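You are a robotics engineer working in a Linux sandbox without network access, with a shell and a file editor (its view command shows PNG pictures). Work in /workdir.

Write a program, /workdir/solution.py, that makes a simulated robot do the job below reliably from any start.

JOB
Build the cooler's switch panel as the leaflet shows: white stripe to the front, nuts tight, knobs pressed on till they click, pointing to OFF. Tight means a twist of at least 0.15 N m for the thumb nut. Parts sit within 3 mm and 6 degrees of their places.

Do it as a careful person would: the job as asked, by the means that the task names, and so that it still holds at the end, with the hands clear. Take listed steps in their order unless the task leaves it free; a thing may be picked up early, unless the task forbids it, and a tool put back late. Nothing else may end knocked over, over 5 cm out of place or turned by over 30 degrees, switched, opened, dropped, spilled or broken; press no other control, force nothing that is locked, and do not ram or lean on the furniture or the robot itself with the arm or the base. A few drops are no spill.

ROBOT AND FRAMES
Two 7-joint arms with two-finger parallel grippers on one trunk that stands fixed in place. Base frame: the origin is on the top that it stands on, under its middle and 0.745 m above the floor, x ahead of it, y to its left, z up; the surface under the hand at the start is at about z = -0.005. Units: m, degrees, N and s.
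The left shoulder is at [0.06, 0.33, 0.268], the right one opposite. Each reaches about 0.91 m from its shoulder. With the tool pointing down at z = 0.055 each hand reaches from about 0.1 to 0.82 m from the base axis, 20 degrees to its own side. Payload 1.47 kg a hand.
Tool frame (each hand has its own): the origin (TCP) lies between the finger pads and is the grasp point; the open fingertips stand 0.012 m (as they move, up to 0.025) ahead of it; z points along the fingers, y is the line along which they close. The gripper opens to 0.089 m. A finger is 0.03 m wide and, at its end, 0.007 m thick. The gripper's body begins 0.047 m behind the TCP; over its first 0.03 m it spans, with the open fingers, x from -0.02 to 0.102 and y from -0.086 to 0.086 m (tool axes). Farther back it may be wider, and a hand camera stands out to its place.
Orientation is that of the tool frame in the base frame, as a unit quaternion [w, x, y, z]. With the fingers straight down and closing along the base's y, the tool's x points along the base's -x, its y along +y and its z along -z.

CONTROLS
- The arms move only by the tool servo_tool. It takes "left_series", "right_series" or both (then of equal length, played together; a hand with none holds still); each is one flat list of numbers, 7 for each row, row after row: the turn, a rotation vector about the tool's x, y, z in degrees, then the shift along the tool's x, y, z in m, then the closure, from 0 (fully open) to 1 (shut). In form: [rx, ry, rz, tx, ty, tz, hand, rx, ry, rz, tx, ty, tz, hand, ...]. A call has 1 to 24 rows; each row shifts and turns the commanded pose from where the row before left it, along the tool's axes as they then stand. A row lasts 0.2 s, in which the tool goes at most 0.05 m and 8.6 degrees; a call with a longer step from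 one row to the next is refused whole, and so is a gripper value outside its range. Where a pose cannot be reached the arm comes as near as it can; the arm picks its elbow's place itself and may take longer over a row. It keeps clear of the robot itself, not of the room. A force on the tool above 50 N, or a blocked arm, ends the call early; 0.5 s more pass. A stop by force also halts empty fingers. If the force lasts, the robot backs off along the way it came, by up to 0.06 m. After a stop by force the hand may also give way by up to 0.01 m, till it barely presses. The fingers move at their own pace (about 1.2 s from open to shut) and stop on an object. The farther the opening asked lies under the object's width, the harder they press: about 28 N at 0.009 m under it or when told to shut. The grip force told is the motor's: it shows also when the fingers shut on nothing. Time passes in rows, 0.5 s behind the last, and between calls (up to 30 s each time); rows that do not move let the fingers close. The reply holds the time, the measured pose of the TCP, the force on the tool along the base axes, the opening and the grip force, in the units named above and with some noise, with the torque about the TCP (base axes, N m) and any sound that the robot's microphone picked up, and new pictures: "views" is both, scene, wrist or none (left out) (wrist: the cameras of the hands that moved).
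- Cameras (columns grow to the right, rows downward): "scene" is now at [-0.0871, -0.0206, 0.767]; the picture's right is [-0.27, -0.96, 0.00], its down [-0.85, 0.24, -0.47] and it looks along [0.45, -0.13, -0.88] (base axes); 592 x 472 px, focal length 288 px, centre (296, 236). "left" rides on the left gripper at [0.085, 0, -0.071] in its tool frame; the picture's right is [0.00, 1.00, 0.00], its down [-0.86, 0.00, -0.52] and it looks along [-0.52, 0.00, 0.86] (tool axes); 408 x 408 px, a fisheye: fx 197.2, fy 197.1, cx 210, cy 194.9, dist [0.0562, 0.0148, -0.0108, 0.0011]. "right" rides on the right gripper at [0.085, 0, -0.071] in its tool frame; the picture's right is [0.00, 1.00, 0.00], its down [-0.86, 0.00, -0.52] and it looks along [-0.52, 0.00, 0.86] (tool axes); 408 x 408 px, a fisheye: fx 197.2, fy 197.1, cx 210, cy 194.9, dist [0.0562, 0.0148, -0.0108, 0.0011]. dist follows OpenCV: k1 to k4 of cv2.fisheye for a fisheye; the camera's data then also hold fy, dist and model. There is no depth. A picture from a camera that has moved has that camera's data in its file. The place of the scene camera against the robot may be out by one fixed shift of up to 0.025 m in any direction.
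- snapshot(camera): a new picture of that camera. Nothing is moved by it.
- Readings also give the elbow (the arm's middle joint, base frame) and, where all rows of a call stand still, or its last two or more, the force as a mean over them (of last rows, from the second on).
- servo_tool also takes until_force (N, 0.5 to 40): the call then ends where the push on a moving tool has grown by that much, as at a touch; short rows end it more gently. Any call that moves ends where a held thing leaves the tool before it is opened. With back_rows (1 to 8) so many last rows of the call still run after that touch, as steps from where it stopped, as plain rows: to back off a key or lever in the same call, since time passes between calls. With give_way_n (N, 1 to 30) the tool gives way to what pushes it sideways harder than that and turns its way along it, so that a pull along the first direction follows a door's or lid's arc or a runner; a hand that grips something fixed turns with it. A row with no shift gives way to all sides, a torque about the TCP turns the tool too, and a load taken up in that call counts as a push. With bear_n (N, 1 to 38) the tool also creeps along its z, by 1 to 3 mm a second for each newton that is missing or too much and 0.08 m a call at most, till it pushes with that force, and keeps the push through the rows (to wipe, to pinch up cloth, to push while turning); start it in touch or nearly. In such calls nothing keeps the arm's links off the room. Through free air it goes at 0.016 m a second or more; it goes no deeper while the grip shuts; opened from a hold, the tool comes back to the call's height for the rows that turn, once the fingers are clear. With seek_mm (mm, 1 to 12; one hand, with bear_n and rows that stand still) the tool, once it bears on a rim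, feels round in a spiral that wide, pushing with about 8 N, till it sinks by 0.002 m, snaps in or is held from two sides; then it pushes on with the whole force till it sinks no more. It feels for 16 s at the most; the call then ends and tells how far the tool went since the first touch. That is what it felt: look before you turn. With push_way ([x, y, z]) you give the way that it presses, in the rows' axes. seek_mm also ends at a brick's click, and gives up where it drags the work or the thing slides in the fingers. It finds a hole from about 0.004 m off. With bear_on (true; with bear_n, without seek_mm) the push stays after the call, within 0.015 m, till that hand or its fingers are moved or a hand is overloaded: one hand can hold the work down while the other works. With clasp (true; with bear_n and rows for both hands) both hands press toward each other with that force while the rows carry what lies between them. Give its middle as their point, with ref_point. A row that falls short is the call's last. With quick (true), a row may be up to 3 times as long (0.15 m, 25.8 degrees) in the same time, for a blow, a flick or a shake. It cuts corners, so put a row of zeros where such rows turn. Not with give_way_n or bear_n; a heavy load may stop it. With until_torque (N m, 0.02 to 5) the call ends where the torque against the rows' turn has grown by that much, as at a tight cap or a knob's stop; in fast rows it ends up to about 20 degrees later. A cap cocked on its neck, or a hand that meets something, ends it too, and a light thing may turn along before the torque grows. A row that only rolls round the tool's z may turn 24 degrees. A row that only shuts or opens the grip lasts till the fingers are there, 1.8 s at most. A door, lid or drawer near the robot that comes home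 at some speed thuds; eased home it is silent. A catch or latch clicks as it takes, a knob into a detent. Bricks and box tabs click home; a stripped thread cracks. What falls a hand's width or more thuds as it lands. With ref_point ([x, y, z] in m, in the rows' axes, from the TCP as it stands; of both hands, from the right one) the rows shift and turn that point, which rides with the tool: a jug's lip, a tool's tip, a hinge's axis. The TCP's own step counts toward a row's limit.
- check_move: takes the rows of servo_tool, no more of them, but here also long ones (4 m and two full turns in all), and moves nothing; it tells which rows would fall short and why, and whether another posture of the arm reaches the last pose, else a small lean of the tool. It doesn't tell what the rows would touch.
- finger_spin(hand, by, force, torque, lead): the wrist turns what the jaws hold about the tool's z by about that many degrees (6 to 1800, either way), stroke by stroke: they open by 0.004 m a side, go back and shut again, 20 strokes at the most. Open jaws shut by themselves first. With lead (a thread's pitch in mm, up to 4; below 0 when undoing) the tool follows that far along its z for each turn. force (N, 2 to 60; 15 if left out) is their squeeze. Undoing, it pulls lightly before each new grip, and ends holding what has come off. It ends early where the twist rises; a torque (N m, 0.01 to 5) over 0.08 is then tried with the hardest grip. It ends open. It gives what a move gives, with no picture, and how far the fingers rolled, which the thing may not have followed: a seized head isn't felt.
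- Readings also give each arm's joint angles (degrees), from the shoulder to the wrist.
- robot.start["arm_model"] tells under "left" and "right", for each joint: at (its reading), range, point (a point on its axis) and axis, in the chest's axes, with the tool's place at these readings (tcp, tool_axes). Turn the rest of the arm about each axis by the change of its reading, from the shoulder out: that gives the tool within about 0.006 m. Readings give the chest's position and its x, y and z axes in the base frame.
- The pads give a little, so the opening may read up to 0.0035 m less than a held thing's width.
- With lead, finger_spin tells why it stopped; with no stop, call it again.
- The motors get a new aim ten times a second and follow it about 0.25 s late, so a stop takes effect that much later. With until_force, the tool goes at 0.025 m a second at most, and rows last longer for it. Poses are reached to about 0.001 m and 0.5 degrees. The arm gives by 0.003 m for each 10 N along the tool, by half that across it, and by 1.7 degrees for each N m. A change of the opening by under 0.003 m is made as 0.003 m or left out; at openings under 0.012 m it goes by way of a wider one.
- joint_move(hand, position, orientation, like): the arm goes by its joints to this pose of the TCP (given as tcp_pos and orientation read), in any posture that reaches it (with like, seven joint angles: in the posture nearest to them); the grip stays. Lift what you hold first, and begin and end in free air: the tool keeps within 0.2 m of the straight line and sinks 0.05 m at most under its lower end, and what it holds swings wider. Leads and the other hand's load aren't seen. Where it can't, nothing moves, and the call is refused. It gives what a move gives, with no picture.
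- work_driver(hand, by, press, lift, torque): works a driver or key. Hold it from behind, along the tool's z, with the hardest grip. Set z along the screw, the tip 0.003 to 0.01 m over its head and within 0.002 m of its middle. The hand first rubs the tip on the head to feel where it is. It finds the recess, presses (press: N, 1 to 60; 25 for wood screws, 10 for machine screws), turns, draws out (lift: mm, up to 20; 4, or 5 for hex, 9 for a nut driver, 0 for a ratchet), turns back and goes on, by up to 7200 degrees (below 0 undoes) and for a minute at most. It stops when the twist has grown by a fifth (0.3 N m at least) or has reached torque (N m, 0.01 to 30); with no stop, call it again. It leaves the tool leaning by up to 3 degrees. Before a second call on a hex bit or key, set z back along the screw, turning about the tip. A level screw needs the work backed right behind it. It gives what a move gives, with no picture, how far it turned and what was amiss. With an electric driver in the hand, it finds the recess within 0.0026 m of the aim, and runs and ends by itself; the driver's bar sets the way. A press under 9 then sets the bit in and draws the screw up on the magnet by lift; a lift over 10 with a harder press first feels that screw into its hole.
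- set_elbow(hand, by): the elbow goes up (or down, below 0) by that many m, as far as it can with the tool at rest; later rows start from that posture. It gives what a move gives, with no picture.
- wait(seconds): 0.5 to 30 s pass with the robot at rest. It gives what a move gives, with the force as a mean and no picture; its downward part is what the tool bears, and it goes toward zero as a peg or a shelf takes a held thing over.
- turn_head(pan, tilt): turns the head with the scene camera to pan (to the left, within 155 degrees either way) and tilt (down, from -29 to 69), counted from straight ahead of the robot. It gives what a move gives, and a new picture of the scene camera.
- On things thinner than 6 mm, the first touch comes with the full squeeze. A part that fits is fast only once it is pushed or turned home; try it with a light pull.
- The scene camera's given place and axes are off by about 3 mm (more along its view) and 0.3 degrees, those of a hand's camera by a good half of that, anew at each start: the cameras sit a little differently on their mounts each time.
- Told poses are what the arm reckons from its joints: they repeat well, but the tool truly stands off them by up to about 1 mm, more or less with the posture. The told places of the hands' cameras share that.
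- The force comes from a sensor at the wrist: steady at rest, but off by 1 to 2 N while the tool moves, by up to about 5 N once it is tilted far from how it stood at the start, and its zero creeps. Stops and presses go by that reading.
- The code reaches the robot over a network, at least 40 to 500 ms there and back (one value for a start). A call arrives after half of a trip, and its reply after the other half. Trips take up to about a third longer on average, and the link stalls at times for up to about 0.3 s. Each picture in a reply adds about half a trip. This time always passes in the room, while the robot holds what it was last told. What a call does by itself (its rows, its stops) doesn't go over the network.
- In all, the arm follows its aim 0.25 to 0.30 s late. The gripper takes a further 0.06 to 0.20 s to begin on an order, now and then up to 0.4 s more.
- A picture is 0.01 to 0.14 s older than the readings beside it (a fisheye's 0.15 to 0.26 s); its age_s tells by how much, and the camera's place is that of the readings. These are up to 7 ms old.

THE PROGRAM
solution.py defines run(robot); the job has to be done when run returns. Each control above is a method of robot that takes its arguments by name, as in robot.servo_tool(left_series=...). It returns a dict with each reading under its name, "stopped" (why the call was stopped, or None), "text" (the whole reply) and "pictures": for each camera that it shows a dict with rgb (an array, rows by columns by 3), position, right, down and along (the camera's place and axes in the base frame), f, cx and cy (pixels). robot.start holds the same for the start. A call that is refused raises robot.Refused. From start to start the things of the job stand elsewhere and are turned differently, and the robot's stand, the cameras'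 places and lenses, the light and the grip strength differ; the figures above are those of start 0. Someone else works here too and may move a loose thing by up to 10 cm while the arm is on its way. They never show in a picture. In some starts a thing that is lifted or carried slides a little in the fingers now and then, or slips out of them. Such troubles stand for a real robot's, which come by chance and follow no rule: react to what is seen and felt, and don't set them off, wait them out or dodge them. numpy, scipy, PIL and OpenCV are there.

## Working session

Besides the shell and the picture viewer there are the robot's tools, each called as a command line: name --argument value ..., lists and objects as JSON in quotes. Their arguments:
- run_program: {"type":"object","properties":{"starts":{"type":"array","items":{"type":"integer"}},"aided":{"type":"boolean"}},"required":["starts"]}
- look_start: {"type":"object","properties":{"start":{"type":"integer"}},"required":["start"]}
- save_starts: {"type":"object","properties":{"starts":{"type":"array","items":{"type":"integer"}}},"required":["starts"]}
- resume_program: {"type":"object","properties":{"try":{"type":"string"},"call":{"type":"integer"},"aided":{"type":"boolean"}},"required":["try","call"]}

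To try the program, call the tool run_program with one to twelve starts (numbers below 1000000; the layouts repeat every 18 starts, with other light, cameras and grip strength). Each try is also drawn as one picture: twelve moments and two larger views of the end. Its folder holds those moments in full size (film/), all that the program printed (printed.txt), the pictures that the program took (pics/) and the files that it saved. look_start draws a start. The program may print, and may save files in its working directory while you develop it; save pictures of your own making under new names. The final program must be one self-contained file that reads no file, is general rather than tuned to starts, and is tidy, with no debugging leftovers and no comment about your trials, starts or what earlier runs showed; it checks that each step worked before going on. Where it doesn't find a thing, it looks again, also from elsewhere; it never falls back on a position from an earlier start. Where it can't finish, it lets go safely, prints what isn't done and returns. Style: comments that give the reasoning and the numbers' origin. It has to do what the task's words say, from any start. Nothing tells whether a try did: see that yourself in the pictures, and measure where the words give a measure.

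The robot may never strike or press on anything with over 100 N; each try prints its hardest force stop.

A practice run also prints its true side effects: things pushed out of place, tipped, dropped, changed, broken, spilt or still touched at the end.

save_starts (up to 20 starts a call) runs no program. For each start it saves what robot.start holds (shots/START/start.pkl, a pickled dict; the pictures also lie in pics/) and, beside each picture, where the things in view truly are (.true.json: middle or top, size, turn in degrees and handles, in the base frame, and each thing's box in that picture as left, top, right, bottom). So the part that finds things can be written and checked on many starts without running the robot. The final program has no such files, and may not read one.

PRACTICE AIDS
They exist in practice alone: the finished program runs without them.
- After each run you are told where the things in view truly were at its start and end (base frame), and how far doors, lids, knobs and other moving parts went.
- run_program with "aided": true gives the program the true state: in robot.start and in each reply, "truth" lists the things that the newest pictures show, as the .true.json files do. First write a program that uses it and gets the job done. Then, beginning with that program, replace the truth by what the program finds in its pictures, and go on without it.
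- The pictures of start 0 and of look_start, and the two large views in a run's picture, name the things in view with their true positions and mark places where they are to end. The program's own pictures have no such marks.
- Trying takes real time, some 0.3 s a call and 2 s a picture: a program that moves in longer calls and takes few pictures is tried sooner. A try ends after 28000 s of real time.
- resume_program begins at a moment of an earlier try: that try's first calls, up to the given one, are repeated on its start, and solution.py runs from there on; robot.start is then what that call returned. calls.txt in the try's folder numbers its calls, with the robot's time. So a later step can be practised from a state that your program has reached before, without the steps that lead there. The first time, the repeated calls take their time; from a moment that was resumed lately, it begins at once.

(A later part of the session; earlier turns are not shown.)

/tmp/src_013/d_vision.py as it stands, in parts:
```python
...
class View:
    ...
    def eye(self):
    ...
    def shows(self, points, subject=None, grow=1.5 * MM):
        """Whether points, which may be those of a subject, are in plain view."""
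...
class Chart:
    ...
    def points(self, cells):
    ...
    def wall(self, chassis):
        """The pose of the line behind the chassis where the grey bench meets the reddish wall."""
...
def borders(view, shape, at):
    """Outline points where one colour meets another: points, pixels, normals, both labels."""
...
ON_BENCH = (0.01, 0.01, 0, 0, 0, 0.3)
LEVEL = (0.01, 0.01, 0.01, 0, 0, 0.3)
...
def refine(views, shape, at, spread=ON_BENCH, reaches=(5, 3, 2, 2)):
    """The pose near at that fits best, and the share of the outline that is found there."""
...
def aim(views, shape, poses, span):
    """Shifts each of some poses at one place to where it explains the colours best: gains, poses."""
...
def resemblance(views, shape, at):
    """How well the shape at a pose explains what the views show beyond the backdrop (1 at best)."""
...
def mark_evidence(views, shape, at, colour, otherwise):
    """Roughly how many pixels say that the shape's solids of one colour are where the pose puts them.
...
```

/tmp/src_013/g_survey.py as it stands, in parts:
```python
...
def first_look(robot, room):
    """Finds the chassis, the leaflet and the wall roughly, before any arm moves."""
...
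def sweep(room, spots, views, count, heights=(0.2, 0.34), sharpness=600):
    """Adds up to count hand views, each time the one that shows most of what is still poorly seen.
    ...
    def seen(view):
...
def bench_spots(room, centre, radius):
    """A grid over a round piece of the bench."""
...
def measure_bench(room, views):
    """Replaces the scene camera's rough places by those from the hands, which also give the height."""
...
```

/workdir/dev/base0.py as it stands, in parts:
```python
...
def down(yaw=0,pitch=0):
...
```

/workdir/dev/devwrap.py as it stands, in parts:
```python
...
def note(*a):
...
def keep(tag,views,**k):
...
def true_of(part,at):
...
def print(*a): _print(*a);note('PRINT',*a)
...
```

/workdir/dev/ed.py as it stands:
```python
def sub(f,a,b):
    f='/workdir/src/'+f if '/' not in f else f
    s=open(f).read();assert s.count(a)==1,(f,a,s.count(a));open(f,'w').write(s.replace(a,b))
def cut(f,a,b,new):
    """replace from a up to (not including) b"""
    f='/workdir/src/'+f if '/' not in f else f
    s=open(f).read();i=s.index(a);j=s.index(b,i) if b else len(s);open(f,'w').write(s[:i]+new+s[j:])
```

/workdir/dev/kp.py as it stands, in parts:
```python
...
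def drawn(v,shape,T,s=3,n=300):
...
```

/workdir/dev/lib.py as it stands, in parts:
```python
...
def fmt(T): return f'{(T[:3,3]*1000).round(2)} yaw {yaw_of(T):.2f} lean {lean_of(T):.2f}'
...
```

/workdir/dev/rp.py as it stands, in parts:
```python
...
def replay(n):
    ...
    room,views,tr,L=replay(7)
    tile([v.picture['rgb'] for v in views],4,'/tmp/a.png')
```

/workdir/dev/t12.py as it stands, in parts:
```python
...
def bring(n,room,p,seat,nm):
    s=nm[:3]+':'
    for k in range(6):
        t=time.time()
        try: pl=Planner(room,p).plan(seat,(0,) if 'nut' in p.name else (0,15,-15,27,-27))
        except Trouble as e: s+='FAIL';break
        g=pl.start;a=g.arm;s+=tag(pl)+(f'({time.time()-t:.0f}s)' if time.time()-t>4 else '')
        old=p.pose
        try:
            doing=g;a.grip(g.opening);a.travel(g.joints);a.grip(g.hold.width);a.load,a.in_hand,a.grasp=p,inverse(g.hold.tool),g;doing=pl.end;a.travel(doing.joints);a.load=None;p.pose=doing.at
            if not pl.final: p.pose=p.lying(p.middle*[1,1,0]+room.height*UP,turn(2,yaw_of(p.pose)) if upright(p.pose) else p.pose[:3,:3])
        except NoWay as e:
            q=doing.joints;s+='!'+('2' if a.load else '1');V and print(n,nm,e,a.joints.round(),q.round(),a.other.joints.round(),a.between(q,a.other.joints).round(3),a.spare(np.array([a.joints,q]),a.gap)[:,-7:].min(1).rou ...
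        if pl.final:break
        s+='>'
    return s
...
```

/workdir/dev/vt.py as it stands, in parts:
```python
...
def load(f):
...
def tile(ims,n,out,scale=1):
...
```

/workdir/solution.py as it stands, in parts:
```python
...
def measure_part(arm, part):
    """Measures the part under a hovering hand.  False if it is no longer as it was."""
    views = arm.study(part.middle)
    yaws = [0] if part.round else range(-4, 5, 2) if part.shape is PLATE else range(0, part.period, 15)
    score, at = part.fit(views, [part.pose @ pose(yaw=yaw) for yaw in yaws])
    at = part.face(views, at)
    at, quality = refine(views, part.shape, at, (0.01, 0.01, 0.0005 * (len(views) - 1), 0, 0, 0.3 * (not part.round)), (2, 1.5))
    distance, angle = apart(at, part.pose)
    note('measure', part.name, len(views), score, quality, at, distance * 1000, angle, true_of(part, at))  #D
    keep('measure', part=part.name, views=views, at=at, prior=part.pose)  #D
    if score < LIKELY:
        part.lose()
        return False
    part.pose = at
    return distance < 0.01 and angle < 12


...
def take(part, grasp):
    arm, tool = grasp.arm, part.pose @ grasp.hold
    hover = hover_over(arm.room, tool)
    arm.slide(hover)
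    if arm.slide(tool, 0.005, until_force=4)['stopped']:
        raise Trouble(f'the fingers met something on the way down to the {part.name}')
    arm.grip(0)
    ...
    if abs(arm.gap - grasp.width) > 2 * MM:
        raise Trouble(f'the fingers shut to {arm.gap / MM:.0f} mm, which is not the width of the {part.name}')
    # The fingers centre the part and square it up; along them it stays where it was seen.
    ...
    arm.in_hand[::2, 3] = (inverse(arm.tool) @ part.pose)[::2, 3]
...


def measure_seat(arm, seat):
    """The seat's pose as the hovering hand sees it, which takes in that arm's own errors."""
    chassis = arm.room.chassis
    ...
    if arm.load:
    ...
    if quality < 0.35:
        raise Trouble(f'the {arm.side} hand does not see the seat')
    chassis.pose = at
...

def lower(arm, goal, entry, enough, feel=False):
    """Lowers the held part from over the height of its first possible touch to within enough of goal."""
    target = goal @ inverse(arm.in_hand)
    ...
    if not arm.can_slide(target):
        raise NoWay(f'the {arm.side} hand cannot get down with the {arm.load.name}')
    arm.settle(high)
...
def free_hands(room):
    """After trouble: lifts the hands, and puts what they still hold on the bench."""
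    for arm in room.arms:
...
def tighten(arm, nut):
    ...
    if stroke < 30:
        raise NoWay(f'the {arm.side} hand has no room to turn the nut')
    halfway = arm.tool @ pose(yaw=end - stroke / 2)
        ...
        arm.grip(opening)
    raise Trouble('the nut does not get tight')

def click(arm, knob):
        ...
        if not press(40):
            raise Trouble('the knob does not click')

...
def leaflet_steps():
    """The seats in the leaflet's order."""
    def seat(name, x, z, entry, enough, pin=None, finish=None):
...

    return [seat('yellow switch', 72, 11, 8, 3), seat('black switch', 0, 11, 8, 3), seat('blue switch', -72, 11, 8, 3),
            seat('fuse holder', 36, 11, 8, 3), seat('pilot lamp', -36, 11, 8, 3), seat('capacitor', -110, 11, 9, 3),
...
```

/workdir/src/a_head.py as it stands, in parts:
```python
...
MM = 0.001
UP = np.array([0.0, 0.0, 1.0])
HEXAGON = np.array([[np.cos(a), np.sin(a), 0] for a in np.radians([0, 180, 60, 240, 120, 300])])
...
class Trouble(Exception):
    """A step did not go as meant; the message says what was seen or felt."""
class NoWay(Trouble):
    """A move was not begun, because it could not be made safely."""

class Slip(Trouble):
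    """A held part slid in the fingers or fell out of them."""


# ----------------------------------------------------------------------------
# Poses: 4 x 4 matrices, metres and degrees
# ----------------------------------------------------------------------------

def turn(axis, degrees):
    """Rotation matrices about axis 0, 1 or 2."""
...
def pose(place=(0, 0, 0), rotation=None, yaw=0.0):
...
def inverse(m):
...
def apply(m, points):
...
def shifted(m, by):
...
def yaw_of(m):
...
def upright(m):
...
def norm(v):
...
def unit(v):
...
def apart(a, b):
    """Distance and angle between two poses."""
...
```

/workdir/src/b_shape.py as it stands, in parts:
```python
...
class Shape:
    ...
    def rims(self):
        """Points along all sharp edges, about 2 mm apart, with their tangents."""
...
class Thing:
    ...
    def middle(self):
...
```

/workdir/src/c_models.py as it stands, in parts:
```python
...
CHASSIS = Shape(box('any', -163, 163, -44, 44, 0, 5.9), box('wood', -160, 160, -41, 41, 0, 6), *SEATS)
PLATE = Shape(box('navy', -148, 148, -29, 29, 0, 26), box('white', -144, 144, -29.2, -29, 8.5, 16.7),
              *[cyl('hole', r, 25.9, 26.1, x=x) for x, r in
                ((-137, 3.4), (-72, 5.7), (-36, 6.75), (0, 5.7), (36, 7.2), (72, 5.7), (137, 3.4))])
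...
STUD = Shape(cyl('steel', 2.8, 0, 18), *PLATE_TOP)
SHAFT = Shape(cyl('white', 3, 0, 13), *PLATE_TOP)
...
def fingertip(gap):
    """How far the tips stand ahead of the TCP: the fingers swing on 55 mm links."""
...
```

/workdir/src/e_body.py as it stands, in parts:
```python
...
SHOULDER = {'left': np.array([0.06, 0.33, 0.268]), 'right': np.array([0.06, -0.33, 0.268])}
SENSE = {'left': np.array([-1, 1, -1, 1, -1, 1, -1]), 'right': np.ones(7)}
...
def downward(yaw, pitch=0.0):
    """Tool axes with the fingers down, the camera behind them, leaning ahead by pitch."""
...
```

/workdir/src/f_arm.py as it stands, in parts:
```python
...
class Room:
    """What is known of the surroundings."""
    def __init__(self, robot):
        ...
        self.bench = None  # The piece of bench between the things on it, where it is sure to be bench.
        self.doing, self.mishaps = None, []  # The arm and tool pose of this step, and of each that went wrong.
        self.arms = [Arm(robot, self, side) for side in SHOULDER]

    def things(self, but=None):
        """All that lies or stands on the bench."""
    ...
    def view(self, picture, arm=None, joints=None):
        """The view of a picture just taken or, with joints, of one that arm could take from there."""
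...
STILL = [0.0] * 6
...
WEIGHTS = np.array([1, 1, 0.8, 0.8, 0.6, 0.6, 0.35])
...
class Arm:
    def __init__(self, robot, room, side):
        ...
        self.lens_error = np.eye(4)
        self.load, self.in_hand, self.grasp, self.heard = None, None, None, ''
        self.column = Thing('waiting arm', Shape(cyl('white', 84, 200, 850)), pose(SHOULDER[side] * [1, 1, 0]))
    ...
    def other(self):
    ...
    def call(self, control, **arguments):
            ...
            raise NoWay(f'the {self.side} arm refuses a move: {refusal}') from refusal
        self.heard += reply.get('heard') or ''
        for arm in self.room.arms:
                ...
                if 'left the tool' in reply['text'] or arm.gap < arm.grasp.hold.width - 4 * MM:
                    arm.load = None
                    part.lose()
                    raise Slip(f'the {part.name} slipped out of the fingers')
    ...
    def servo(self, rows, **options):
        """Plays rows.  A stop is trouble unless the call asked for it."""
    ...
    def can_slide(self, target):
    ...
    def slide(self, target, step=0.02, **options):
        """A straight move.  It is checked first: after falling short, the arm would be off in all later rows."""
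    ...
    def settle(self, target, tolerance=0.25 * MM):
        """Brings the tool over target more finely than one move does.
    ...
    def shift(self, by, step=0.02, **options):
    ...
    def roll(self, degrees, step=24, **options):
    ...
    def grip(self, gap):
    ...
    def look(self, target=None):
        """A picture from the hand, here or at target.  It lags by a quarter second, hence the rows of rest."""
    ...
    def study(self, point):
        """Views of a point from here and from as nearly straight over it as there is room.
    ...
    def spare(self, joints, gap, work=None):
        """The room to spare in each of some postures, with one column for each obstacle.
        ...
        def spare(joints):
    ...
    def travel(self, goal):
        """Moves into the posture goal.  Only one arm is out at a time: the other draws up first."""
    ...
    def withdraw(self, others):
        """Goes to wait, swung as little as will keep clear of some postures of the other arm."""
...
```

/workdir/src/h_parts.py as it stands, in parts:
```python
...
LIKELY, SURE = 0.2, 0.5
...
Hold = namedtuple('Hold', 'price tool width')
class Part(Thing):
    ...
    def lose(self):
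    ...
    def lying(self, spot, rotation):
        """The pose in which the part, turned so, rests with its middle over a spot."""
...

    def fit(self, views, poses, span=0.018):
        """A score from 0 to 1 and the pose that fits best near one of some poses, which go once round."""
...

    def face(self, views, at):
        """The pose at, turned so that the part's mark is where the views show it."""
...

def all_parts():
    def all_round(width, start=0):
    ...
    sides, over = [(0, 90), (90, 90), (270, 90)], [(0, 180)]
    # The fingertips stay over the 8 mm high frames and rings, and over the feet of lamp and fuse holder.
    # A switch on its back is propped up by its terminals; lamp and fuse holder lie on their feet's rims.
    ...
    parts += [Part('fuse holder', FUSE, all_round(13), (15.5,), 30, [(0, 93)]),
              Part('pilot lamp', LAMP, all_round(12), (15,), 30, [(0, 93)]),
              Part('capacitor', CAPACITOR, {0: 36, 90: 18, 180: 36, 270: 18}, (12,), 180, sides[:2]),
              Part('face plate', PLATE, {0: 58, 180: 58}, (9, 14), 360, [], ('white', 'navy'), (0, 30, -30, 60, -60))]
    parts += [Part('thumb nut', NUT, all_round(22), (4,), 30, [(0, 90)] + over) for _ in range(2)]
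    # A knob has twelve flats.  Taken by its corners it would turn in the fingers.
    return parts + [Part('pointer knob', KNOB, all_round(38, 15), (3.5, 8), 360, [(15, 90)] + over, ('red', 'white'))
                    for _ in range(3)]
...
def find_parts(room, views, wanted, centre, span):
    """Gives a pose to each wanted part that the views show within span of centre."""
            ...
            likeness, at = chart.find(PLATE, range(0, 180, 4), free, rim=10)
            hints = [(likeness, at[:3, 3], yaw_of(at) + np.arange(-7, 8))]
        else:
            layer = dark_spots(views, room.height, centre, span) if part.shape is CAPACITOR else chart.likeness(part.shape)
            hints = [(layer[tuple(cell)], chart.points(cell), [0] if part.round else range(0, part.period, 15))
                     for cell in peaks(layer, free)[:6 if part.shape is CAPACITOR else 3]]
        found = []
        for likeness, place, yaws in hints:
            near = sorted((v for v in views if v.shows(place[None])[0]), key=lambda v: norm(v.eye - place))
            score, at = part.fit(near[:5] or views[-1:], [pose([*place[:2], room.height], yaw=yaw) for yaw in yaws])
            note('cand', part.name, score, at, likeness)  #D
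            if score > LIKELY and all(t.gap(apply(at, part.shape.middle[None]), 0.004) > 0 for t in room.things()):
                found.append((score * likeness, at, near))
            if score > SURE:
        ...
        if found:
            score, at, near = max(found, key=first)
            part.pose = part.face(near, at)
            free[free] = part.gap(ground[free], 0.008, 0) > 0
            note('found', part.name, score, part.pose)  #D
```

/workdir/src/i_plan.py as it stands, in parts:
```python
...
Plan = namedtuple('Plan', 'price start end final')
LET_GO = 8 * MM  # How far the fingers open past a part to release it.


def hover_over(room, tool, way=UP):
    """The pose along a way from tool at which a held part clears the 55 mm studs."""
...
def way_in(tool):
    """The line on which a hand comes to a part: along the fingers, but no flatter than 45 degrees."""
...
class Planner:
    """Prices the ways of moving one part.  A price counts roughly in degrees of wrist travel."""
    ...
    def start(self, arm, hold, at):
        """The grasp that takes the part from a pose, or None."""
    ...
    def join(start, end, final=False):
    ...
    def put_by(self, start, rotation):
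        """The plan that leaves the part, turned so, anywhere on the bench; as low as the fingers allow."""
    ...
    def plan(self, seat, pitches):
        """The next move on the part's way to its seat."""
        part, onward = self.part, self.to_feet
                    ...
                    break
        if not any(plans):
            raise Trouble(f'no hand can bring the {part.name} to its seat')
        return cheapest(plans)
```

```bash
cd /workdir && cp -r src /tmp/src_pre19 && cat > src/j_work.py <<'E'


# ----------------------------------------------------------------------------
# Taking, carrying and setting in
# ----------------------------------------------------------------------------

def search(room, wanted, centre, radius, count):
    """Looks for some parts within a radius of a place, from up to count new points of view."""
    views = sweep(room, bench_spots(room, centre, radius), [], count, (0.14, 0.28), 1300)
    keep('search', part=wanted[0].name, views=views, at=pose(centre), radius=radius, height=room.height, wall=room.wall.pose)  #D
    find_parts(room, views, wanted, centre, radius + 0.04)


def find_again(room, part):
    """Looks for a part where it was last seen, and then over more and more of the bench."""
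    everywhere = room.chassis.middle, 0.7, 14
    near = [] if part.last_seen is None else [(part.last_seen, 0.14, 4), (part.last_seen, 0.3, 7)]
    for place in near + [everywhere] * 2:
        search(room, [part], *place)
        if part.pose is not None:
            return
    raise Unfinished(f'the {part.name} is not to be found')


def measure_part(arm, part):
    """Measures the part under a hovering hand.  False if it is no longer as it was."""
    views = arm.study(part.middle)
    score, at = part.recognise(views, part.pose)
    at, quality = refine(views, part.shape, at, (0.01, 0.01, 0.0005 * (len(views) - 1), 0, 0, 0.3 * (not part.round)), (2, 1.5))
    distance, angle = apart(at, part.pose)
    note('measure', part.name, len(views), score, quality, at, distance * 1000, angle, true_of(part, at))  #D
    keep('measure', part=part.name, views=views, at=at, prior=part.pose)  #D
    if score < LIKELY and quality < 0.45:
        part.lose()
        return False
    part.pose = at
    return distance < 0.01 and angle < 12


def approach(part, grasp):
    """Brings a hand over a part and measures it.  False if it is no longer as it was."""
    arm, arm.room.doing = grasp.arm, grasp
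    arm.grip(grasp.opening)
    arm.travel(grasp.joints)
    return measure_part(arm, part)


def shut_on(arm, part, width):
    arm.grip(0)
    if abs(arm.gap - width) > 2 * MM:
        raise Trouble(f'the fingers shut to {arm.gap / MM:.0f} mm, which is not the width of the {part.name}')


def take(part, grasp):
    arm, tool = grasp.arm, part.pose @ grasp.hold.tool
    hover = hover_over(arm.room, tool, way_in(tool))
    arm.slide(hover)
    try:
        if arm.slide(tool, 0.005, until_force=4)['stopped']:
            if apart(arm.tool, tool)[0] > 3 * MM:
                raise Trouble(f'the fingers met something on the way down to the {part.name}')
            arm.shift(3 * MM * UP)  # They touched the bench, and will reach 2 mm farther as they shut.
        shut_on(arm, part, grasp.hold.width)
        note('grip', part.name, arm.gap, (inverse(tool) @ arm.tool)[:3, 3] * 1000, arm.force)  #D
        # The fingers centre the part and square it up; along them it stays where it was seen.
        arm.load, arm.grasp, arm.in_hand = part, grasp, inverse(grasp.hold.tool)
        arm.in_hand[::2, 3] = (inverse(arm.tool) @ part.pose)[::2, 3]
    finally:
        if not arm.load:
            arm.grip(grasp.opening)
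        arm.shift((hover - arm.tool)[:3, 3])


def measure_seat(arm, seat):
    """The seat's pose as the hovering hand sees it, which takes in that arm's own errors."""
    chassis = arm.room.chassis
    views = arm.study(apply(chassis.pose, seat.place + seat.entry * UP))
    keep('seat', part=seat.name, views=views, at=chassis.pose, place=seat.place)  #D
    if seat.pin:
        expected = chassis.pose @ pose(seat.place)
        at, quality = refine(views, seat.pin, expected, (0.002, 0.002, 0, 0, 0, 0), (4, 2, 1.5))
        note('pin', len(views), quality, (inverse(chassis.pose) @ at)[:3, 3] * 1000)  #D
        return at if quality > 0.25 else expected
    at, quality = refine(views, CHASSIS, chassis.pose, LEVEL, (4, 2, 1.5))
    note('seat', len(views), quality, inverse(chassis.pose) @ at)  #D
    if quality < 0.35:
        raise Trouble(f'the {arm.side} hand does not see the seat')
    chassis.pose = at
    return at @ pose(seat.place)


def lower(arm, goal, entry, enough, feel=False):
    """Lowers the held part from over the height of its first possible touch to within enough of goal."""
    target = goal @ inverse(arm.in_hand)
    # On the way down the joints' friction carries the hand 0.4 mm outward.
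    inward = unit((SHOULDER[arm.side] - target[:3, 3]) * [1, 1, 0])
    high = shifted(target, (entry + 4 * MM) * UP + 0.4 * MM * inward)
    arm.slide(shifted(target, (arm.tool - target)[2, 3] * UP))
    if not arm.can_slide(target):
        raise NoWay(f'the {arm.side} hand cannot get down with the {arm.load.name}')
    arm.settle(high)
    note('settled', (inverse(high) @ arm.tool)[:3, 3] * 1000, apart(high, arm.tool)[1], yaw_of(inverse(high) @ arm.tool))  #D

    def short():
        return (arm.tool - target)[2, 3]

    for force, step in ((3, 2 * MM), (8, 0.7 * MM)):
        if short() > enough:
            arm.shift(-(short() + 4 * MM) * UP, step, until_force=force)
            note('touch', force, (arm.tool - target)[:3, 3] * 1000, arm.force, true_of(arm.load, arm.load.pose))  #D
    if feel and short() > enough:
        reply = arm.servo([STILL] * 3, bear_n=8, seek_mm=2.5, push_way=(-arm.tool[2, :3]).tolist())
        note('seek', (arm.tool - target)[:3, 3] * 1000, arm.force, reply['stopped'], true_of(arm.load, arm.load.pose))  #D
    if short() > enough:
        keep('stuck', part=arm.load.name, views=[arm.look()], at=arm.load.pose)  #D
        raise Trouble(f'the {arm.load.name} stops {short() / MM:.0f} mm too high')


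def release(arm):
    arm.load = None
    arm.grip(arm.gap + LET_GO)
    arm.shift((hover_over(arm.room, arm.tool) - arm.tool)[:3, 3])


def set_down(grasp):
    """Leaves the held part on the bench."""
    arm, arm.room.doing = grasp.arm, grasp
    part, at = arm.load, grasp.at
    arm.travel(grasp.joints)
    # A part that has slid in the fingers may hang up to 10 mm lower than it was taken.
    lower(arm, at, 12 * MM, 10 * MM)
    spot = [*apply(at, part.shape.middle)[:2], arm.room.height]
    part.pose = part.lying(np.array(spot), turn(2, yaw_of(at)) if upright(at) else at[:3, :3])
    release(arm)


def free_hands(room):
    """After trouble: lifts the hands, and puts what they still hold on the bench."""
    for arm in room.arms:
        if arm.closure == 1 and not arm.load:
            arm.grip(arm.gap + LET_GO)
        if arm.tool[2, 3] < room.height + 0.11:
            arm.shift((hover_over(room, arm.tool) - arm.tool)[:3, 3], 0.01)
        if arm.load:
            plan = Planner(room, arm.load).put_by(arm.grasp._replace(joints=arm.joints), arm.grasp.at[:3, :3])
            set_down(plan.end if plan else arm.grasp)


def fill(room, seat):
    """One go at filling a seat.  Gives the part once it is in; None if it has only come nearer."""
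    loose = [part for part in room.parts if part.name == seat.name and not part.seated]
    if all(part.pose is None for part in loose):
        find_again(room, loose[0])
    at = room.chassis.pose @ pose(seat.place)
    plans = {part: Planner(room, part).plan(at, seat.pitches) for part in loose if part.pose is not None}
    part = min(filter(plans.get, plans), key=lambda p: plans[p].price, default=None)
    if not part:
        raise Unfinished(f'no hand can bring the {seat.name} to its seat')
    plan = plans[part]
    arm = plan.start.arm
    note('PLAN', part.name, arm.side, plan.price, plan.final, plan.start.hold.tool, plan.start.joints.round(), plan.end.joints.round())  #D
    if part.shape is PLATE and plan.final:
        # The plate will hide the chassis from the camera, so the empty hand measures beforehand.
        room.doing = plan.end
        arm.travel(plan.end.joints)
        goal = measure_seat(arm, seat)
    if not approach(part, plan.start):
        return None
    take(part, plan.start)
    if not plan.final:
        return set_down(plan.end)
    room.doing, room.heard = plan.end, ''
    arm.travel(plan.end.joints)
    if part.shape is not PLATE:
        goal = measure_seat(arm, seat)
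    goal = goal @ inverse(at) @ plan.end.at
    lower(arm, goal, seat.entry, seat.enough, True)
    part.pose = goal = shifted(goal, (part.pose - goal)[2, 3] * UP)
    release(arm)
    if not measure_part(arm, part) or np.greater(apart(part.pose, goal), (3 * MM, 5)).any():
        raise Trouble(f'the {part.name} is not seen to sit in its place')
    part.seated = True
    return part


# ----------------------------------------------------------------------------
# Making fast
# ----------------------------------------------------------------------------

def come_to(room, part, holds):
    """Brings the handiest hand over a seated part: gives that arm and its tool's pose at the part."""
    planner = Planner(room, part)
    grasps = filter(None, (planner.end(arm, hold, part.pose) for arm in room.arms for hold in holds))
    grasp = min(grasps, key=lambda g: g.price + g.hold.price + norm((g.joints - g.arm.joints) * WEIGHTS), default=None)
    if not grasp:
        raise Unfinished(f'no hand gets at the {part.name}')
    if not approach(part, grasp):
        part.pose = grasp.at
        raise Trouble(f'the {grasp.arm.side} hand does not see the {part.name} in its place')
    tool = part.pose @ grasp.hold.tool
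    grasp.arm.slide(hover_over(room, tool))
    return grasp.arm, tool


def tighten(room, nut):
    """Runs a nut down its stud stroke by stroke, till the wrist feels it tight."""
    holds = list(nut.holds([0]))
    width = holds[0].width
    opening = width + LET_GO
    arm, tool = come_to(room, nut, holds)
    # With the tips 6.5 mm over the 37 mm high plate, the pads cover the nut's rim all the way down.
    tool[2, 3] = room.chassis.pose[2, 3] + 43.5 * MM + fingertip(opening)
    if arm.slide(tool, 0.005, until_force=4)['stopped']:
        raise Trouble('the fingers met something on the way down to the nut')
    rolls = np.arange(-180, 181, 5)
    joints = arm.joints + np.outer(rolls, np.eye(7)[6] * SENSE[arm.side])
    barred = rolls[(arm.spare(joints, opening, nut).min(1) < 0) | (np.abs(joints[:, 6]) > 160)]
    end = max(barred[barred > 0].min(initial=185) - 5, 0)
    stroke = min(end - barred[barred < 0].max(initial=-185) - 5, 180)
    note('stroke', end, stroke, arm.joints)  #D
    if stroke < 30:
        raise NoWay(f'the {arm.side} hand has no room to turn the nut')
    halfway = arm.tool @ pose(yaw=end - stroke / 2)

    def ahead():
        return stroke / 2 - yaw_of(inverse(halfway) @ arm.tool)

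    snug, zeros = False, []
    for _ in range(3600 // stroke):  # The nut has about six turns to go.
        arm.roll(ahead() - stroke)
        zeros.append(arm.twist)
        shut_on(arm, nut, width)
        snug, twists = arm.roll(ahead(), 3 if snug else 10, until_torque=0.1)['stopped'], [0]
        note('turn', arm.twist, arm.force, arm.tool, arm.gap, snug)  #D
        while snug and ahead() > 0:
            # The twist grows by 0.02 N m a step and reads 0.03 off, so twice 0.21 is surely over 0.15.
            arm.roll(2.5)
            twists.append(arm.twist - np.mean(zeros))
            note('  tight', twists[-1], arm.tool, true_of(nut, nut.pose))  #D
            if min(twists[-2:]) > 0.21:
                release(arm)
                nut.pose[2, 3] = room.chassis.pose[2, 3] + 37 * MM
                return nut
        arm.grip(opening)
    raise Trouble('the nut does not get tight')


def click(room, knob):
    """Presses on a knob's top with the shut fingers till it is heard to snap on."""
    if 'snap' in room.heard:
        return knob
    holds = []
    for yaw, pitch in itertools.product(range(15, 360, 30), PITCHES):
        axes = downward(yaw, pitch)
        lowest = fingertip(0) * axes[:, 2] - np.sign(axes[2, 0].round(3)) * 15 * MM * axes[:, 0]
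        holds.append(Hold(6 * abs(pitch), pose(knob.shape.high * UP - lowest, axes), 0))
    arm, tool = come_to(room, knob, holds)
    arm.grip(0)
    if not arm.slide(shifted(tool, -6 * MM * UP), 0.003, until_force=3)['stopped']:
        raise Trouble('the fingers do not meet the knob')
    zero, top = arm.force, arm.tool[2, 3]
    note('top', (arm.tool - tool)[:3, 3] * 1000)  #D
    while 'snap' not in room.heard:
        push = arm.force - zero
        if push[2] > 40 or top - arm.tool[2, 3] > 4 * MM:
            raise Trouble('the knob does not click')
        # The arm gives 0.3 mm a newton along the tool and half that across: 4 N more, and none sideways.
        arm.shift([*push[:2] * 0.15 * MM, -1.2 * MM])
        note('press', room.heard, arm.force - zero, (top - arm.tool[2, 3]) * 1000)  #D
    arm.shift((hover_over(room, arm.tool) - arm.tool)[:3, 3], 0.01)
    measure_part(arm, knob)  #D
    return knob


# ----------------------------------------------------------------------------
# The job
# ----------------------------------------------------------------------------

# place is the part's foot on the chassis.  It can first touch at entry over that, and is in once within enough.
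Seat = namedtuple('Seat', 'name place entry enough pitches pin finish')


def leaflet_steps():
    """The seats in the leaflet's order."""
    def seat(name, x, z, entry, enough, pitches=PITCHES, pin=None, finish=None):
        return Seat(name, np.array([x, 0, z]) * MM, entry * MM, enough * MM, pitches, pin, finish)

    return [seat('yellow switch', 72, 11, 8, 3), seat('black switch', 0, 11, 8, 3), seat('blue switch', -72, 11, 8, 3),
            seat('fuse holder', 36, 11, 8, 3), seat('pilot lamp', -36, 11, 8, 3), seat('capacitor', -110, 11, 9, 3),
            seat('face plate', 0, 11, 28, 2.5),
            *[seat('thumb nut', x, 37, 18, 9, (0,), STUD, tighten) for x in (-137, 137)],
            *[seat('pointer knob', x, 40, 11, 6, PITCHES, SHAFT, click) for x in (-72, 0, 72)]]


def persist(room, step, *arguments):
    """Goes at a step till it gives a result.  What went wrong is tried in another way the next time."""
    for _ in range(20):
        try:
            free_hands(room)
            room.doing = None
            result = step(room, *arguments)
            if result:
                return result
        except Trouble as trouble:
            print(f'Trying again: {trouble}.')
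            if room.doing and not isinstance(trouble, Slip):
                room.mishaps.append(room.doing)
    raise Unfinished('twenty goes did not do it')


def survey(robot, room):
    first_look(robot, room)
    views = [room.view(arm.picture, arm) for arm in room.arms]
    for arm in room.arms:
        arm.shift(max(0.35 - arm.tool[2, 3], 0) * UP, 0.04)
    sweep(room, bench_spots(room, room.chassis.middle, 0.5), views, 10)
    measure_bench(room, views)
    find_parts(room, views, room.parts, room.chassis.middle, 0.66)
    missing = [part for part in room.parts if part.pose is None]
    if missing:
        search(room, missing, room.chassis.middle, 0.6, 12)
    room.bench = Delaunay([thing.pose[:2, 3] for thing in room.body + room.things()])


def run(robot):
    room, steps = Room(robot), leaflet_steps()
    try:
        survey(robot, room)
        while steps:
            part = persist(room, fill, steps[0])
            if steps[0].finish:
                persist(room, steps[0].finish, part)
            del steps[0]
        print('The panel is built.')
    except (Trouble, Unfinished) as reason:
        print(f'Stopped, because {reason}.  Not done: {", ".join(seat.name for seat in steps)}.')
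    with suppress(Trouble):
        free_hands(room)
        for arm in room.arms:
            arm.withdraw(arm.other.joints[None])
E
cd dev && python - <<'E'
from ed import *
sub('a_head.py','''class Slip(Trouble):
    """A held part slid in the fingers or fell out of them."""
''','''class Slip(Trouble):
    """A held part fell out of the fingers."""


class Unfinished(Exception):
    """There is nothing left to try."""
''')
sub('f_arm.py',"""        self.doing, self.mishaps = None, []  # The arm and tool pose of this step, and of each that went wrong.
""","""        self.doing, self.mishaps = None, []  # The grasp of this step, and of each that went wrong.
        self.heard = ''  # The sounds since the last part was brought to its seat.
""")
sub('f_arm.py',"self.load, self.in_hand, self.grasp, self.heard = None, None, None, ''","self.load, self.in_hand, self.grasp = None, None, None")
sub('f_arm.py',"self.heard += reply","self.room.heard += reply")
sub('f_arm.py',"""                    arm.load = None
                    part.lose()""","""                    arm.load, part.dropped = None, True
                    part.lose()""")
sub('i_plan.py',"""        if not any(plans):
            raise Trouble(f'no hand can bring the {part.name} to its seat')
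""","")
sub('i_plan.py','''"""The next move on the part's way to its seat."""''','''"""The next move on the part's way to its seat, or None."""''')
sub('i_plan.py',"LET_GO = 8 * MM  # How far the fingers open past a part to release it.\n","LET_GO = 8 * MM  # How far the fingers open past a part to release it.\nPITCHES = (0, 15, -15, 27, -27)  # Near a pillar a hand has to lean.\n")
cut('h_parts.py','    def fit(self, views, poses','    def face(','''    def fit(self, views, rough):
        """A score from 0 to 1 and the pose that fits best near a rough one, which may be turned any way round."""
        plain = self.round and upright(rough)

        def scored(at):
            at, quality = refine(views, self.shape, at, ON_BENCH[:5] + (0,) if plain else ON_BENCH, (3, 2, 2))
            return quality * resemblance(views, self.shape, at), at

        half = self.period // 2 if upright(rough) else 180
        yaws = [0] if plain else range(-7, 8) if self.shape is PLATE else range(-half, half, 15)
        pivot = pose(apply(rough, self.shape.middle))
        gains, poses = aim(views, self.shape, [pivot @ pose(yaw=yaw) @ inverse(pivot) @ rough for yaw in yaws], 0.018)
        crests = [i for i in np.argsort(-gains) if gains[i] >= max(gains[i - 1], np.roll(gains, -1)[i])]
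        best = max(scored(rough), *(scored(poses[i]) for i in crests[:4]), key=first)
        if LIKELY / 3 < best[0] < SURE:
            # Faint colours aim poorly, so the edges get a chance from some places nearby.
            best = max(best, *(scored(shifted(best[1], 4 * MM * way)) for way in HEXAGON), key=first)
        return best

    def recognise(self, views, rough):
        """Like fit, but a part that has been dropped may lie on any side, and a mark tells front from back."""
        spot = np.append(apply(rough, self.shape.middle)[:2], apply(rough, self.shape.rims()[0])[:, 2].min())
        others = [self.lying(spot, rotation) for rotation in [np.eye(3)] + self.falls
                  if self.dropped and norm(rotation[2] - rough[2, :3]) > 0.1]
        score, at = max((self.fit(views, start) for start in [rough] + others), key=first)
        if self.mark and upright(at):
            for turns in (np.arange(0, 360, 8), np.arange(-6, 6.1)) if self.round else ((0, 180),):
                at = max((at @ pose(yaw=t) for t in turns), key=lambda p: mark_evidence(views, self.shape, p, *self.mark))
        return score, at

''')
cut('h_parts.py','    def face(','def all_parts','\n')
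sub('h_parts.py',"hints = [(likeness, at[:3, 3], yaw_of(at) + np.arange(-7, 8))]","hints = [(likeness, at[:3, 3], yaw_of(at))]")
sub('h_parts.py',"""(layer[tuple(cell)], chart.points(cell), [0] if part.round else range(0, part.period, 15))
                     for cell in""","""(layer[tuple(cell)], chart.points(cell), 0) for cell in""")
sub('h_parts.py',"for likeness, place, yaws in hints:","for likeness, place, yaw in hints:")
sub('h_parts.py',"part.fit(near[:5] or views[-1:], [pose([*place[:2], room.height], yaw=yaw) for yaw in yaws])","part.recognise(near[:5] or views[-1:], pose([*place[:2], room.height], yaw=yaw))")
sub('h_parts.py',"found.append((score * likeness, at, near))","found.append((score * likeness, at))")
sub('h_parts.py',"""            score, at, near = max(found, key=first)
            part.pose = part.face(near, at)
""","""            score, part.pose = max(found, key=first)
""")
E
cat t8.py; grep -n "except Trouble" t12.py
```

```text
from rp import *
from multiprocessing import Pool
def one(n):
    room,views,tr,L=replay(n);N=[];lib.note=lambda *a:N.append(a);measure_bench(room,views);t=time.time()
    find_parts(room,views,room.parts,room.chassis.middle,0.66);out=[]
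    def err(name,T):
        c=min([t for t in tr if t['name']==name],key=lambda t:norm((t['T']-T)[:2,3]));return norm((c['T']-T)[:2,3])*1000,wrap(yaw_of(T)-yaw_of(c['T']))
    C=[(a[1],a[2],err(a[1],a[3])[0]) for a in N if a[0]=='cand' and a[3] is not None]
    F=[(p.name,*err(p.name,p.pose),p.period) if p.pose is not None else (p.name,999,0,30) for p in room.parts]
    print(n,round(time.time()-t,1),'dz',round(1000*(room.height-np.mean([t['T'][2,3] for t in tr if 'chas' not in t['name']])),1),' '.join(f'{a[:3]} {d:.1f}'+(f'/{wrap(y,p):.0f}' if p>30 else '') for a,d,y,p in F),'caprank',[i for i,c in enumerate([c for c in C if c[0]=='capacitor']) if c[2]<5],flush=True)
    return C
with Pool(2) as P: C=sum(P.map(one,ALL),[])
for name in dict.fromkeys(c[0] for c in C):
    print(name,'true',np.sort([c[1] for c in C if c[0]==name and c[2]<5])[[0,1,2,-3,-1]].round(2),'false',np.sort([0,0,0]+[c[1] for c in C if c[0]==name and c[2]>=5])[-3:].round(2))
27:        except Trouble as e: s+='FAIL';break
```

```bash
cd /workdir/dev && python - <<'E'
from ed import *
sub('./t12.py',"""        try: pl=Planner(room,p).plan(seat,(0,) if 'nut' in p.name else (0,15,-15,27,-27))
        except Trouble as e: s+='FAIL';break""","""        pl=Planner(room,p).plan(seat,(0,) if 'nut' in p.name else PITCHES)
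        if not pl: s+='FAIL';break""")
E
time python t8.py 2>&1 | cut -c1-200
```

```text
0 13.5 dz -1.3 yel 0.7/0 bla 0.6/-1 blu 0.9/1 fus 0.2 pil 0.4 cap 0.2/0 fac 0.6/0 thu 0.2 thu 0.1 poi 1.0/-3 poi 0.2/3 poi 0.6/0 caprank [3]
2 20.1 dz -0.8 yel 0.6/0 bla 0.7/-0 blu 0.8/-1 fus 0.8 pil 0.5 cap 0.2/-0 fac 0.3/-0 thu 0.7 thu 0.9 poi 0.7/-4 poi 0.7/-5 poi 0.8/-4 caprank [3]
1 17.7 dz -1.0 yel 1.0/-1 bla 1.4/0 blu 0.6/-0 fus 1.4 pil 1.3 cap 152.8/45 fac 0.9/-0 thu 0.3 thu 0.8 poi 0.8/0 poi 0.7/0 poi 1.4/-4 caprank []
3 14.8 dz -1.5 yel 0.1/0 bla 0.5/-0 blu 0.7/-0 fus 0.8 pil 0.6 cap 0.6/-0 fac 0.4/-0 thu 0.5 thu 0.5 poi 0.9/-1 poi 1.3/-4 poi 0.7/-1 caprank [3]
5 15.2 dz -1.1 yel 0.9/1 bla 0.9/1 blu 0.2/0 fus 0.3 pil 1.0 cap 1.4/-2 fac 0.8/0 thu 0.8 thu 0.5 poi 1.0/-3 poi 0.6/2 poi 0.6/0 caprank [1]
7 15.0 dz -1.4 yel 1.1/1 bla 999.0 blu 0.5/1 fus 0.4 pil 0.7 cap 0.8/3 fac 0.9/-0 thu 1.1 thu 0.5 poi 0.8/-1 poi 1.9/-5 poi 1.0/2 caprank [2]
6 10.0 dz -0.7 yel 1.4/3 bla 2.0/-0 blu 1.8/-1 fus 2.5 pil 1.4 cap 485.2/-80 fac 1.1/0 thu 1.2 thu 0.9 poi 0.6/0 poi 0.6/1 poi 0.4/-3 caprank [0]
8 19.1 dz -1.5 yel 0.8/1 bla 212.4/-25 blu 1.4/-1 fus 0.7 pil 0.9 cap 394.2/31 fac 0.8/0 thu 1.0 thu 3.0 poi 0.3/-3 poi 0.4/1 poi 0.9/2 caprank []
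9 11.2 dz -1.7 yel 0.6/-1 bla 0.2/-1 blu 0.6/-0 fus 0.4 pil 0.2 cap 0.5/0 fac 1.2/0 thu 1.2 thu 0.7 poi 0.5/-4 poi 0.2/-4 poi 1.0/-1 caprank [0]
10 13.0 dz -2.1 yel 0.7/0 bla 0.4/1 blu 0.7/0 fus 1.3 pil 1.4 cap 396.2/53 fac 0.8/0 thu 0.9 thu 0.8 poi 0.5/-3 poi 0.7/0 poi 0.6/-1 caprank [0]
11 17.1 dz -2.9 yel 0.9/-6 bla 0.6/0 blu 1.3/-0 fus 0.4 pil 1.2 cap 0.5/1 fac 0.5/0 thu 0.5 thu 0.7 poi 1.2/-5 poi 1.1/0 poi 0.9/-2 caprank [3]
14 15.1 dz -1.7 yel 0.9/-1 bla 1.1/-1 blu 0.7/1 fus 0.9 pil 0.7 cap 231.0/58 fac 0.2/-0 thu 0.7 thu 0.9 poi 0.7/-5 poi 0.8/0 poi 0.6/-0 caprank []
13 19.8 dz -1.3 yel 0.5/0 bla 999.0 blu 0.7/2 fus 0.7 pil 0.5 cap 248.6/-67 fac 0.7/0 thu 0.9 thu 1.2 poi 1.0/-0 poi 1.6/1 poi 1.4/1 caprank []
15 12.0 dz -1.2 yel 0.6/0 bla 0.6/1 blu 0.4/1 fus 0.6 pil 0.8 cap 0.2/2 fac 0.2/-0 thu 0.3 thu 0.3 poi 1.7/-4 poi 1.0/-2 poi 0.9/-3 caprank [2]
16 11.6 dz -0.7 yel 1.0/1 bla 0.8/-0 blu 1.1/-1 fus 1.2 pil 0.8 cap 0.2/1 fac 0.4/-0 thu 0.4 thu 0.3 poi 0.8/1 poi 0.8/-4 poi 0.7/-2 caprank [2]
17 12.8 dz -1.2 yel 1.2/0 bla 0.6/-1 blu 1.4/-0 fus 0.7 pil 0.2 cap 1.9/-1 fac 1.0/1 thu 0.7 thu 0.7 poi 0.5/1 poi 0.9/0 poi 1.0/2 caprank [2]
face plate true [0.31 0.31 0.35 0.57 0.7 ] false [0 0 0]
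yellow switch true [0.48 0.55 0.57 0.67 0.72] false [0.   0.08 0.13]
black switch true [0.53 0.59 0.6  0.72 0.73] false [0.21 0.22 0.23]
blue switch true [0.51 0.54 0.55 0.67 0.69] false [0 0 0]
pointer knob true [0.41 0.41 0.44 0.62 0.67] false [0.03 0.03 0.05]
fuse holder true [0.55 0.59 0.64 0.78 0.81] false [0.   0.05 0.16]
pilot lamp true [0.48 0.56 0.63 0.78 0.8 ] false [0.   0.21 0.24]
thumb nut true [0.38 0.51 0.51 0.77 0.83] false [0.   0.03 0.13]
capacitor true [0.26 0.33 0.33 0.51 0.58] false [0.54 0.62 0.94]
real	2m55.128s
user	5m26.500s
sys	0m3.419s
```

```bash
cd /workdir/dev && cat > t40.py <<'E'
from rp import *
from kp import drawn
from multiprocessing import Pool
def one(n):
    room,views,tr,L=replay(n);N=[];lib.note=lambda *a:N.append(a);measure_bench(room,views)
    find_parts(room,views,room.parts,room.chassis.middle,0.66);ims=[]
    for p in room.parts:
        if p.pose is None: continue
        c=min([t for t in tr if t['name']==p.name],key=lambda t:norm((t['T']-p.pose)[:2,3]))
        if norm((c['T']-p.pose)[:2,3])>0.01:
            near=sorted((v for v in views if v.shows(p.middle[None])[0]),key=lambda v:norm(v.eye-p.middle))[:5]
            print(n,p.name,fmt(p.pose),'true',fmt(c['T']),len(near),refine(near,p.shape,p.pose)[1],resemblance(near,p.shape,p.pose),[len(borders(v,p.shape,p.pose)[0]) for v in near])
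            ims+=[drawn(v,p.shape,p.pose,3,220) for v in (near*3)[:3]]
    return ims
with Pool(2) as P: tile(sum(P.map(one,[1,6,8,10,13,14]),[]),6,'/tmp/a.png')
E
python t40.py
```

```text
multiprocessing.pool.RemoteTraceback: 
"""
Traceback (most recent call last):
  File "/workdir/dev/t40.py", line 12, in one
    print(n,p.name,fmt(p.pose),'true',fmt(c['T']),len(near),refine(near,p.shape,p.pose)[1],resemblance(near,p.shape,p.pose),[len(borders(v,p.shape,p.pose)[0]) for v in near])
                                                            ~~~~~~^^^^^^^^^^^^^^^^^^^^^
  File "/workdir/src/d_vision.py", line 273, in refine
    weight = np.concatenate([m[3] for m in matched])
ValueError: need at least one array to concatenate
"""

The above exception was the direct cause of the following exception:

Traceback (most recent call last):
  File "/workdir/dev/t40.py", line 15, in <module>
    with Pool(2) as P: tile(sum(P.map(one,[1,6,8,10,13,14]),[]),6,'/tmp/a.png')
                                ~~~~~^^^^^^^^^^^^^^^^^^^^^^
ValueError: need at least one array to concatenate
```

View /tmp/a.png

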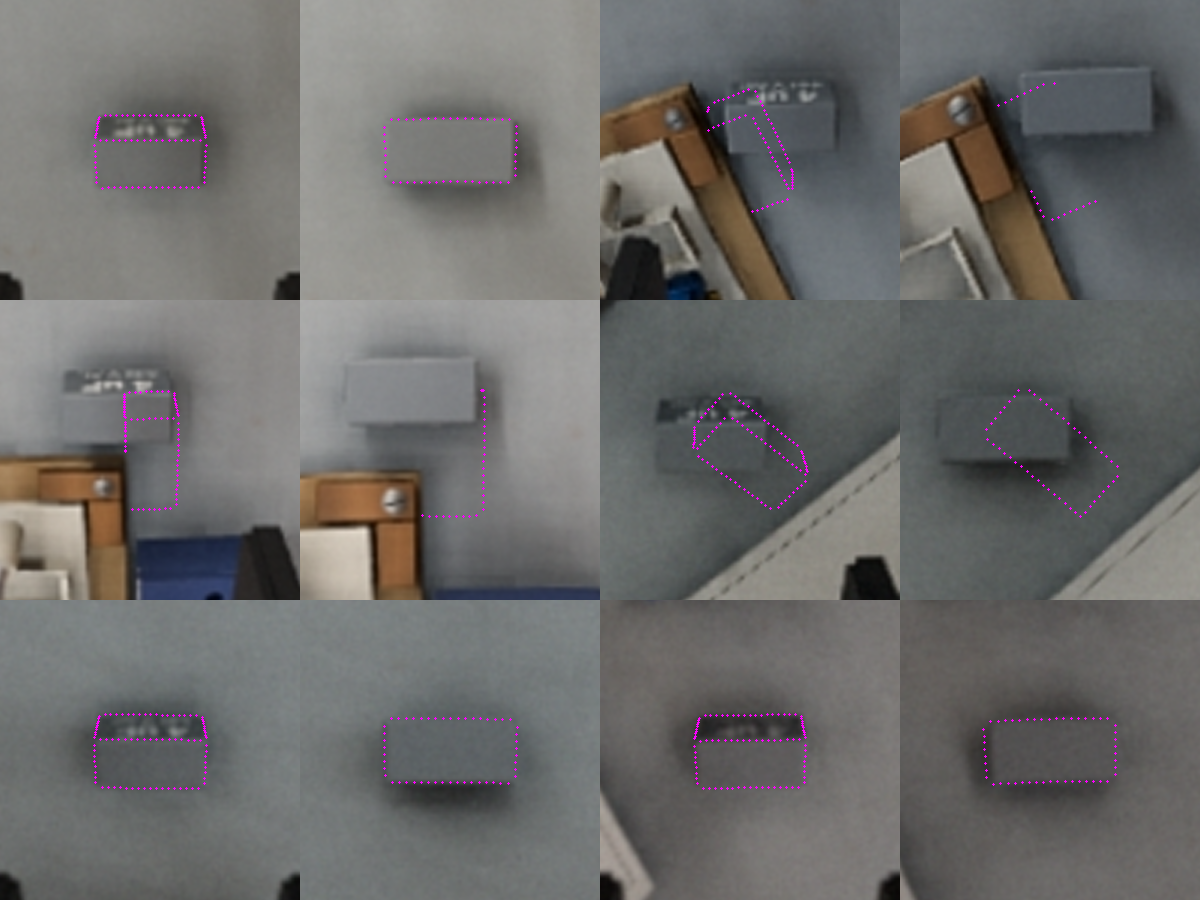

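```bash
cd /workdir/dev && sed -i 's/key=lambda v:norm(v.eye-p.middle))\[:5\]/key=lambda v:norm(v.eye-p.middle))[:5] or sorted(views,key=lambda v:-len(borders(v,p.shape,p.pose)[0]))[:3]/' t40.py && python t40.py 2>&1 | cut -c1-220
```

```text
6 capacitor [ 28.59 375.75  -3.7 ] yaw -57.06 lean 0.00 true [505. 284.  -3.] yaw 23.00 lean 0.00 3 0.0 0.9399534328754958 [6, 0, 0]
8 black switch [ 18.04 287.99  -7.54] yaw 147.74 lean 0.00 true [55.49 78.97 -6.  ] yaw 173.00 lean 0.00 3 0.41437724348954086 0.7404885019398081 [37, 32, 29]
8 capacitor [  94.44 -284.31   -7.54] yaw 42.18 lean 0.00 true [235.  84.  -6.] yaw 11.00 lean 0.00 3 0.39179762563320714 0.6147986855971717 [12, 4, 3]
14 capacitor [ 113.95 -304.19   -1.66] yaw 32.44 lean 0.00 true [ 67. -78.   0.] yaw 154.00 lean 0.00 3 0.6209190045505142 0.8749323533094191 [38, 27, 24]
1 capacitor [106.89 291.93  -1.99] yaw -30.56 lean 0.00 true [ 84. 443.  -1.] yaw 104.00 lean 0.00 3 0.5648350147637264 0.7500901497071633 [28, 28, 19]
10 capacitor [102.89 287.65  -3.09] yaw -39.32 lean 0.00 true [497. 328.  -1.] yaw -92.00 lean 0.00 3 0.6243477524155954 0.8205159768366775 [28, 27, 20]
13 capacitor [ 107.34 -295.47   -7.35] yaw 22.34 lean 0.00 true [ 291. -128.   -6.] yaw -91.00 lean 0.00 3 0.625 0.0 [21, 21, 20]
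```

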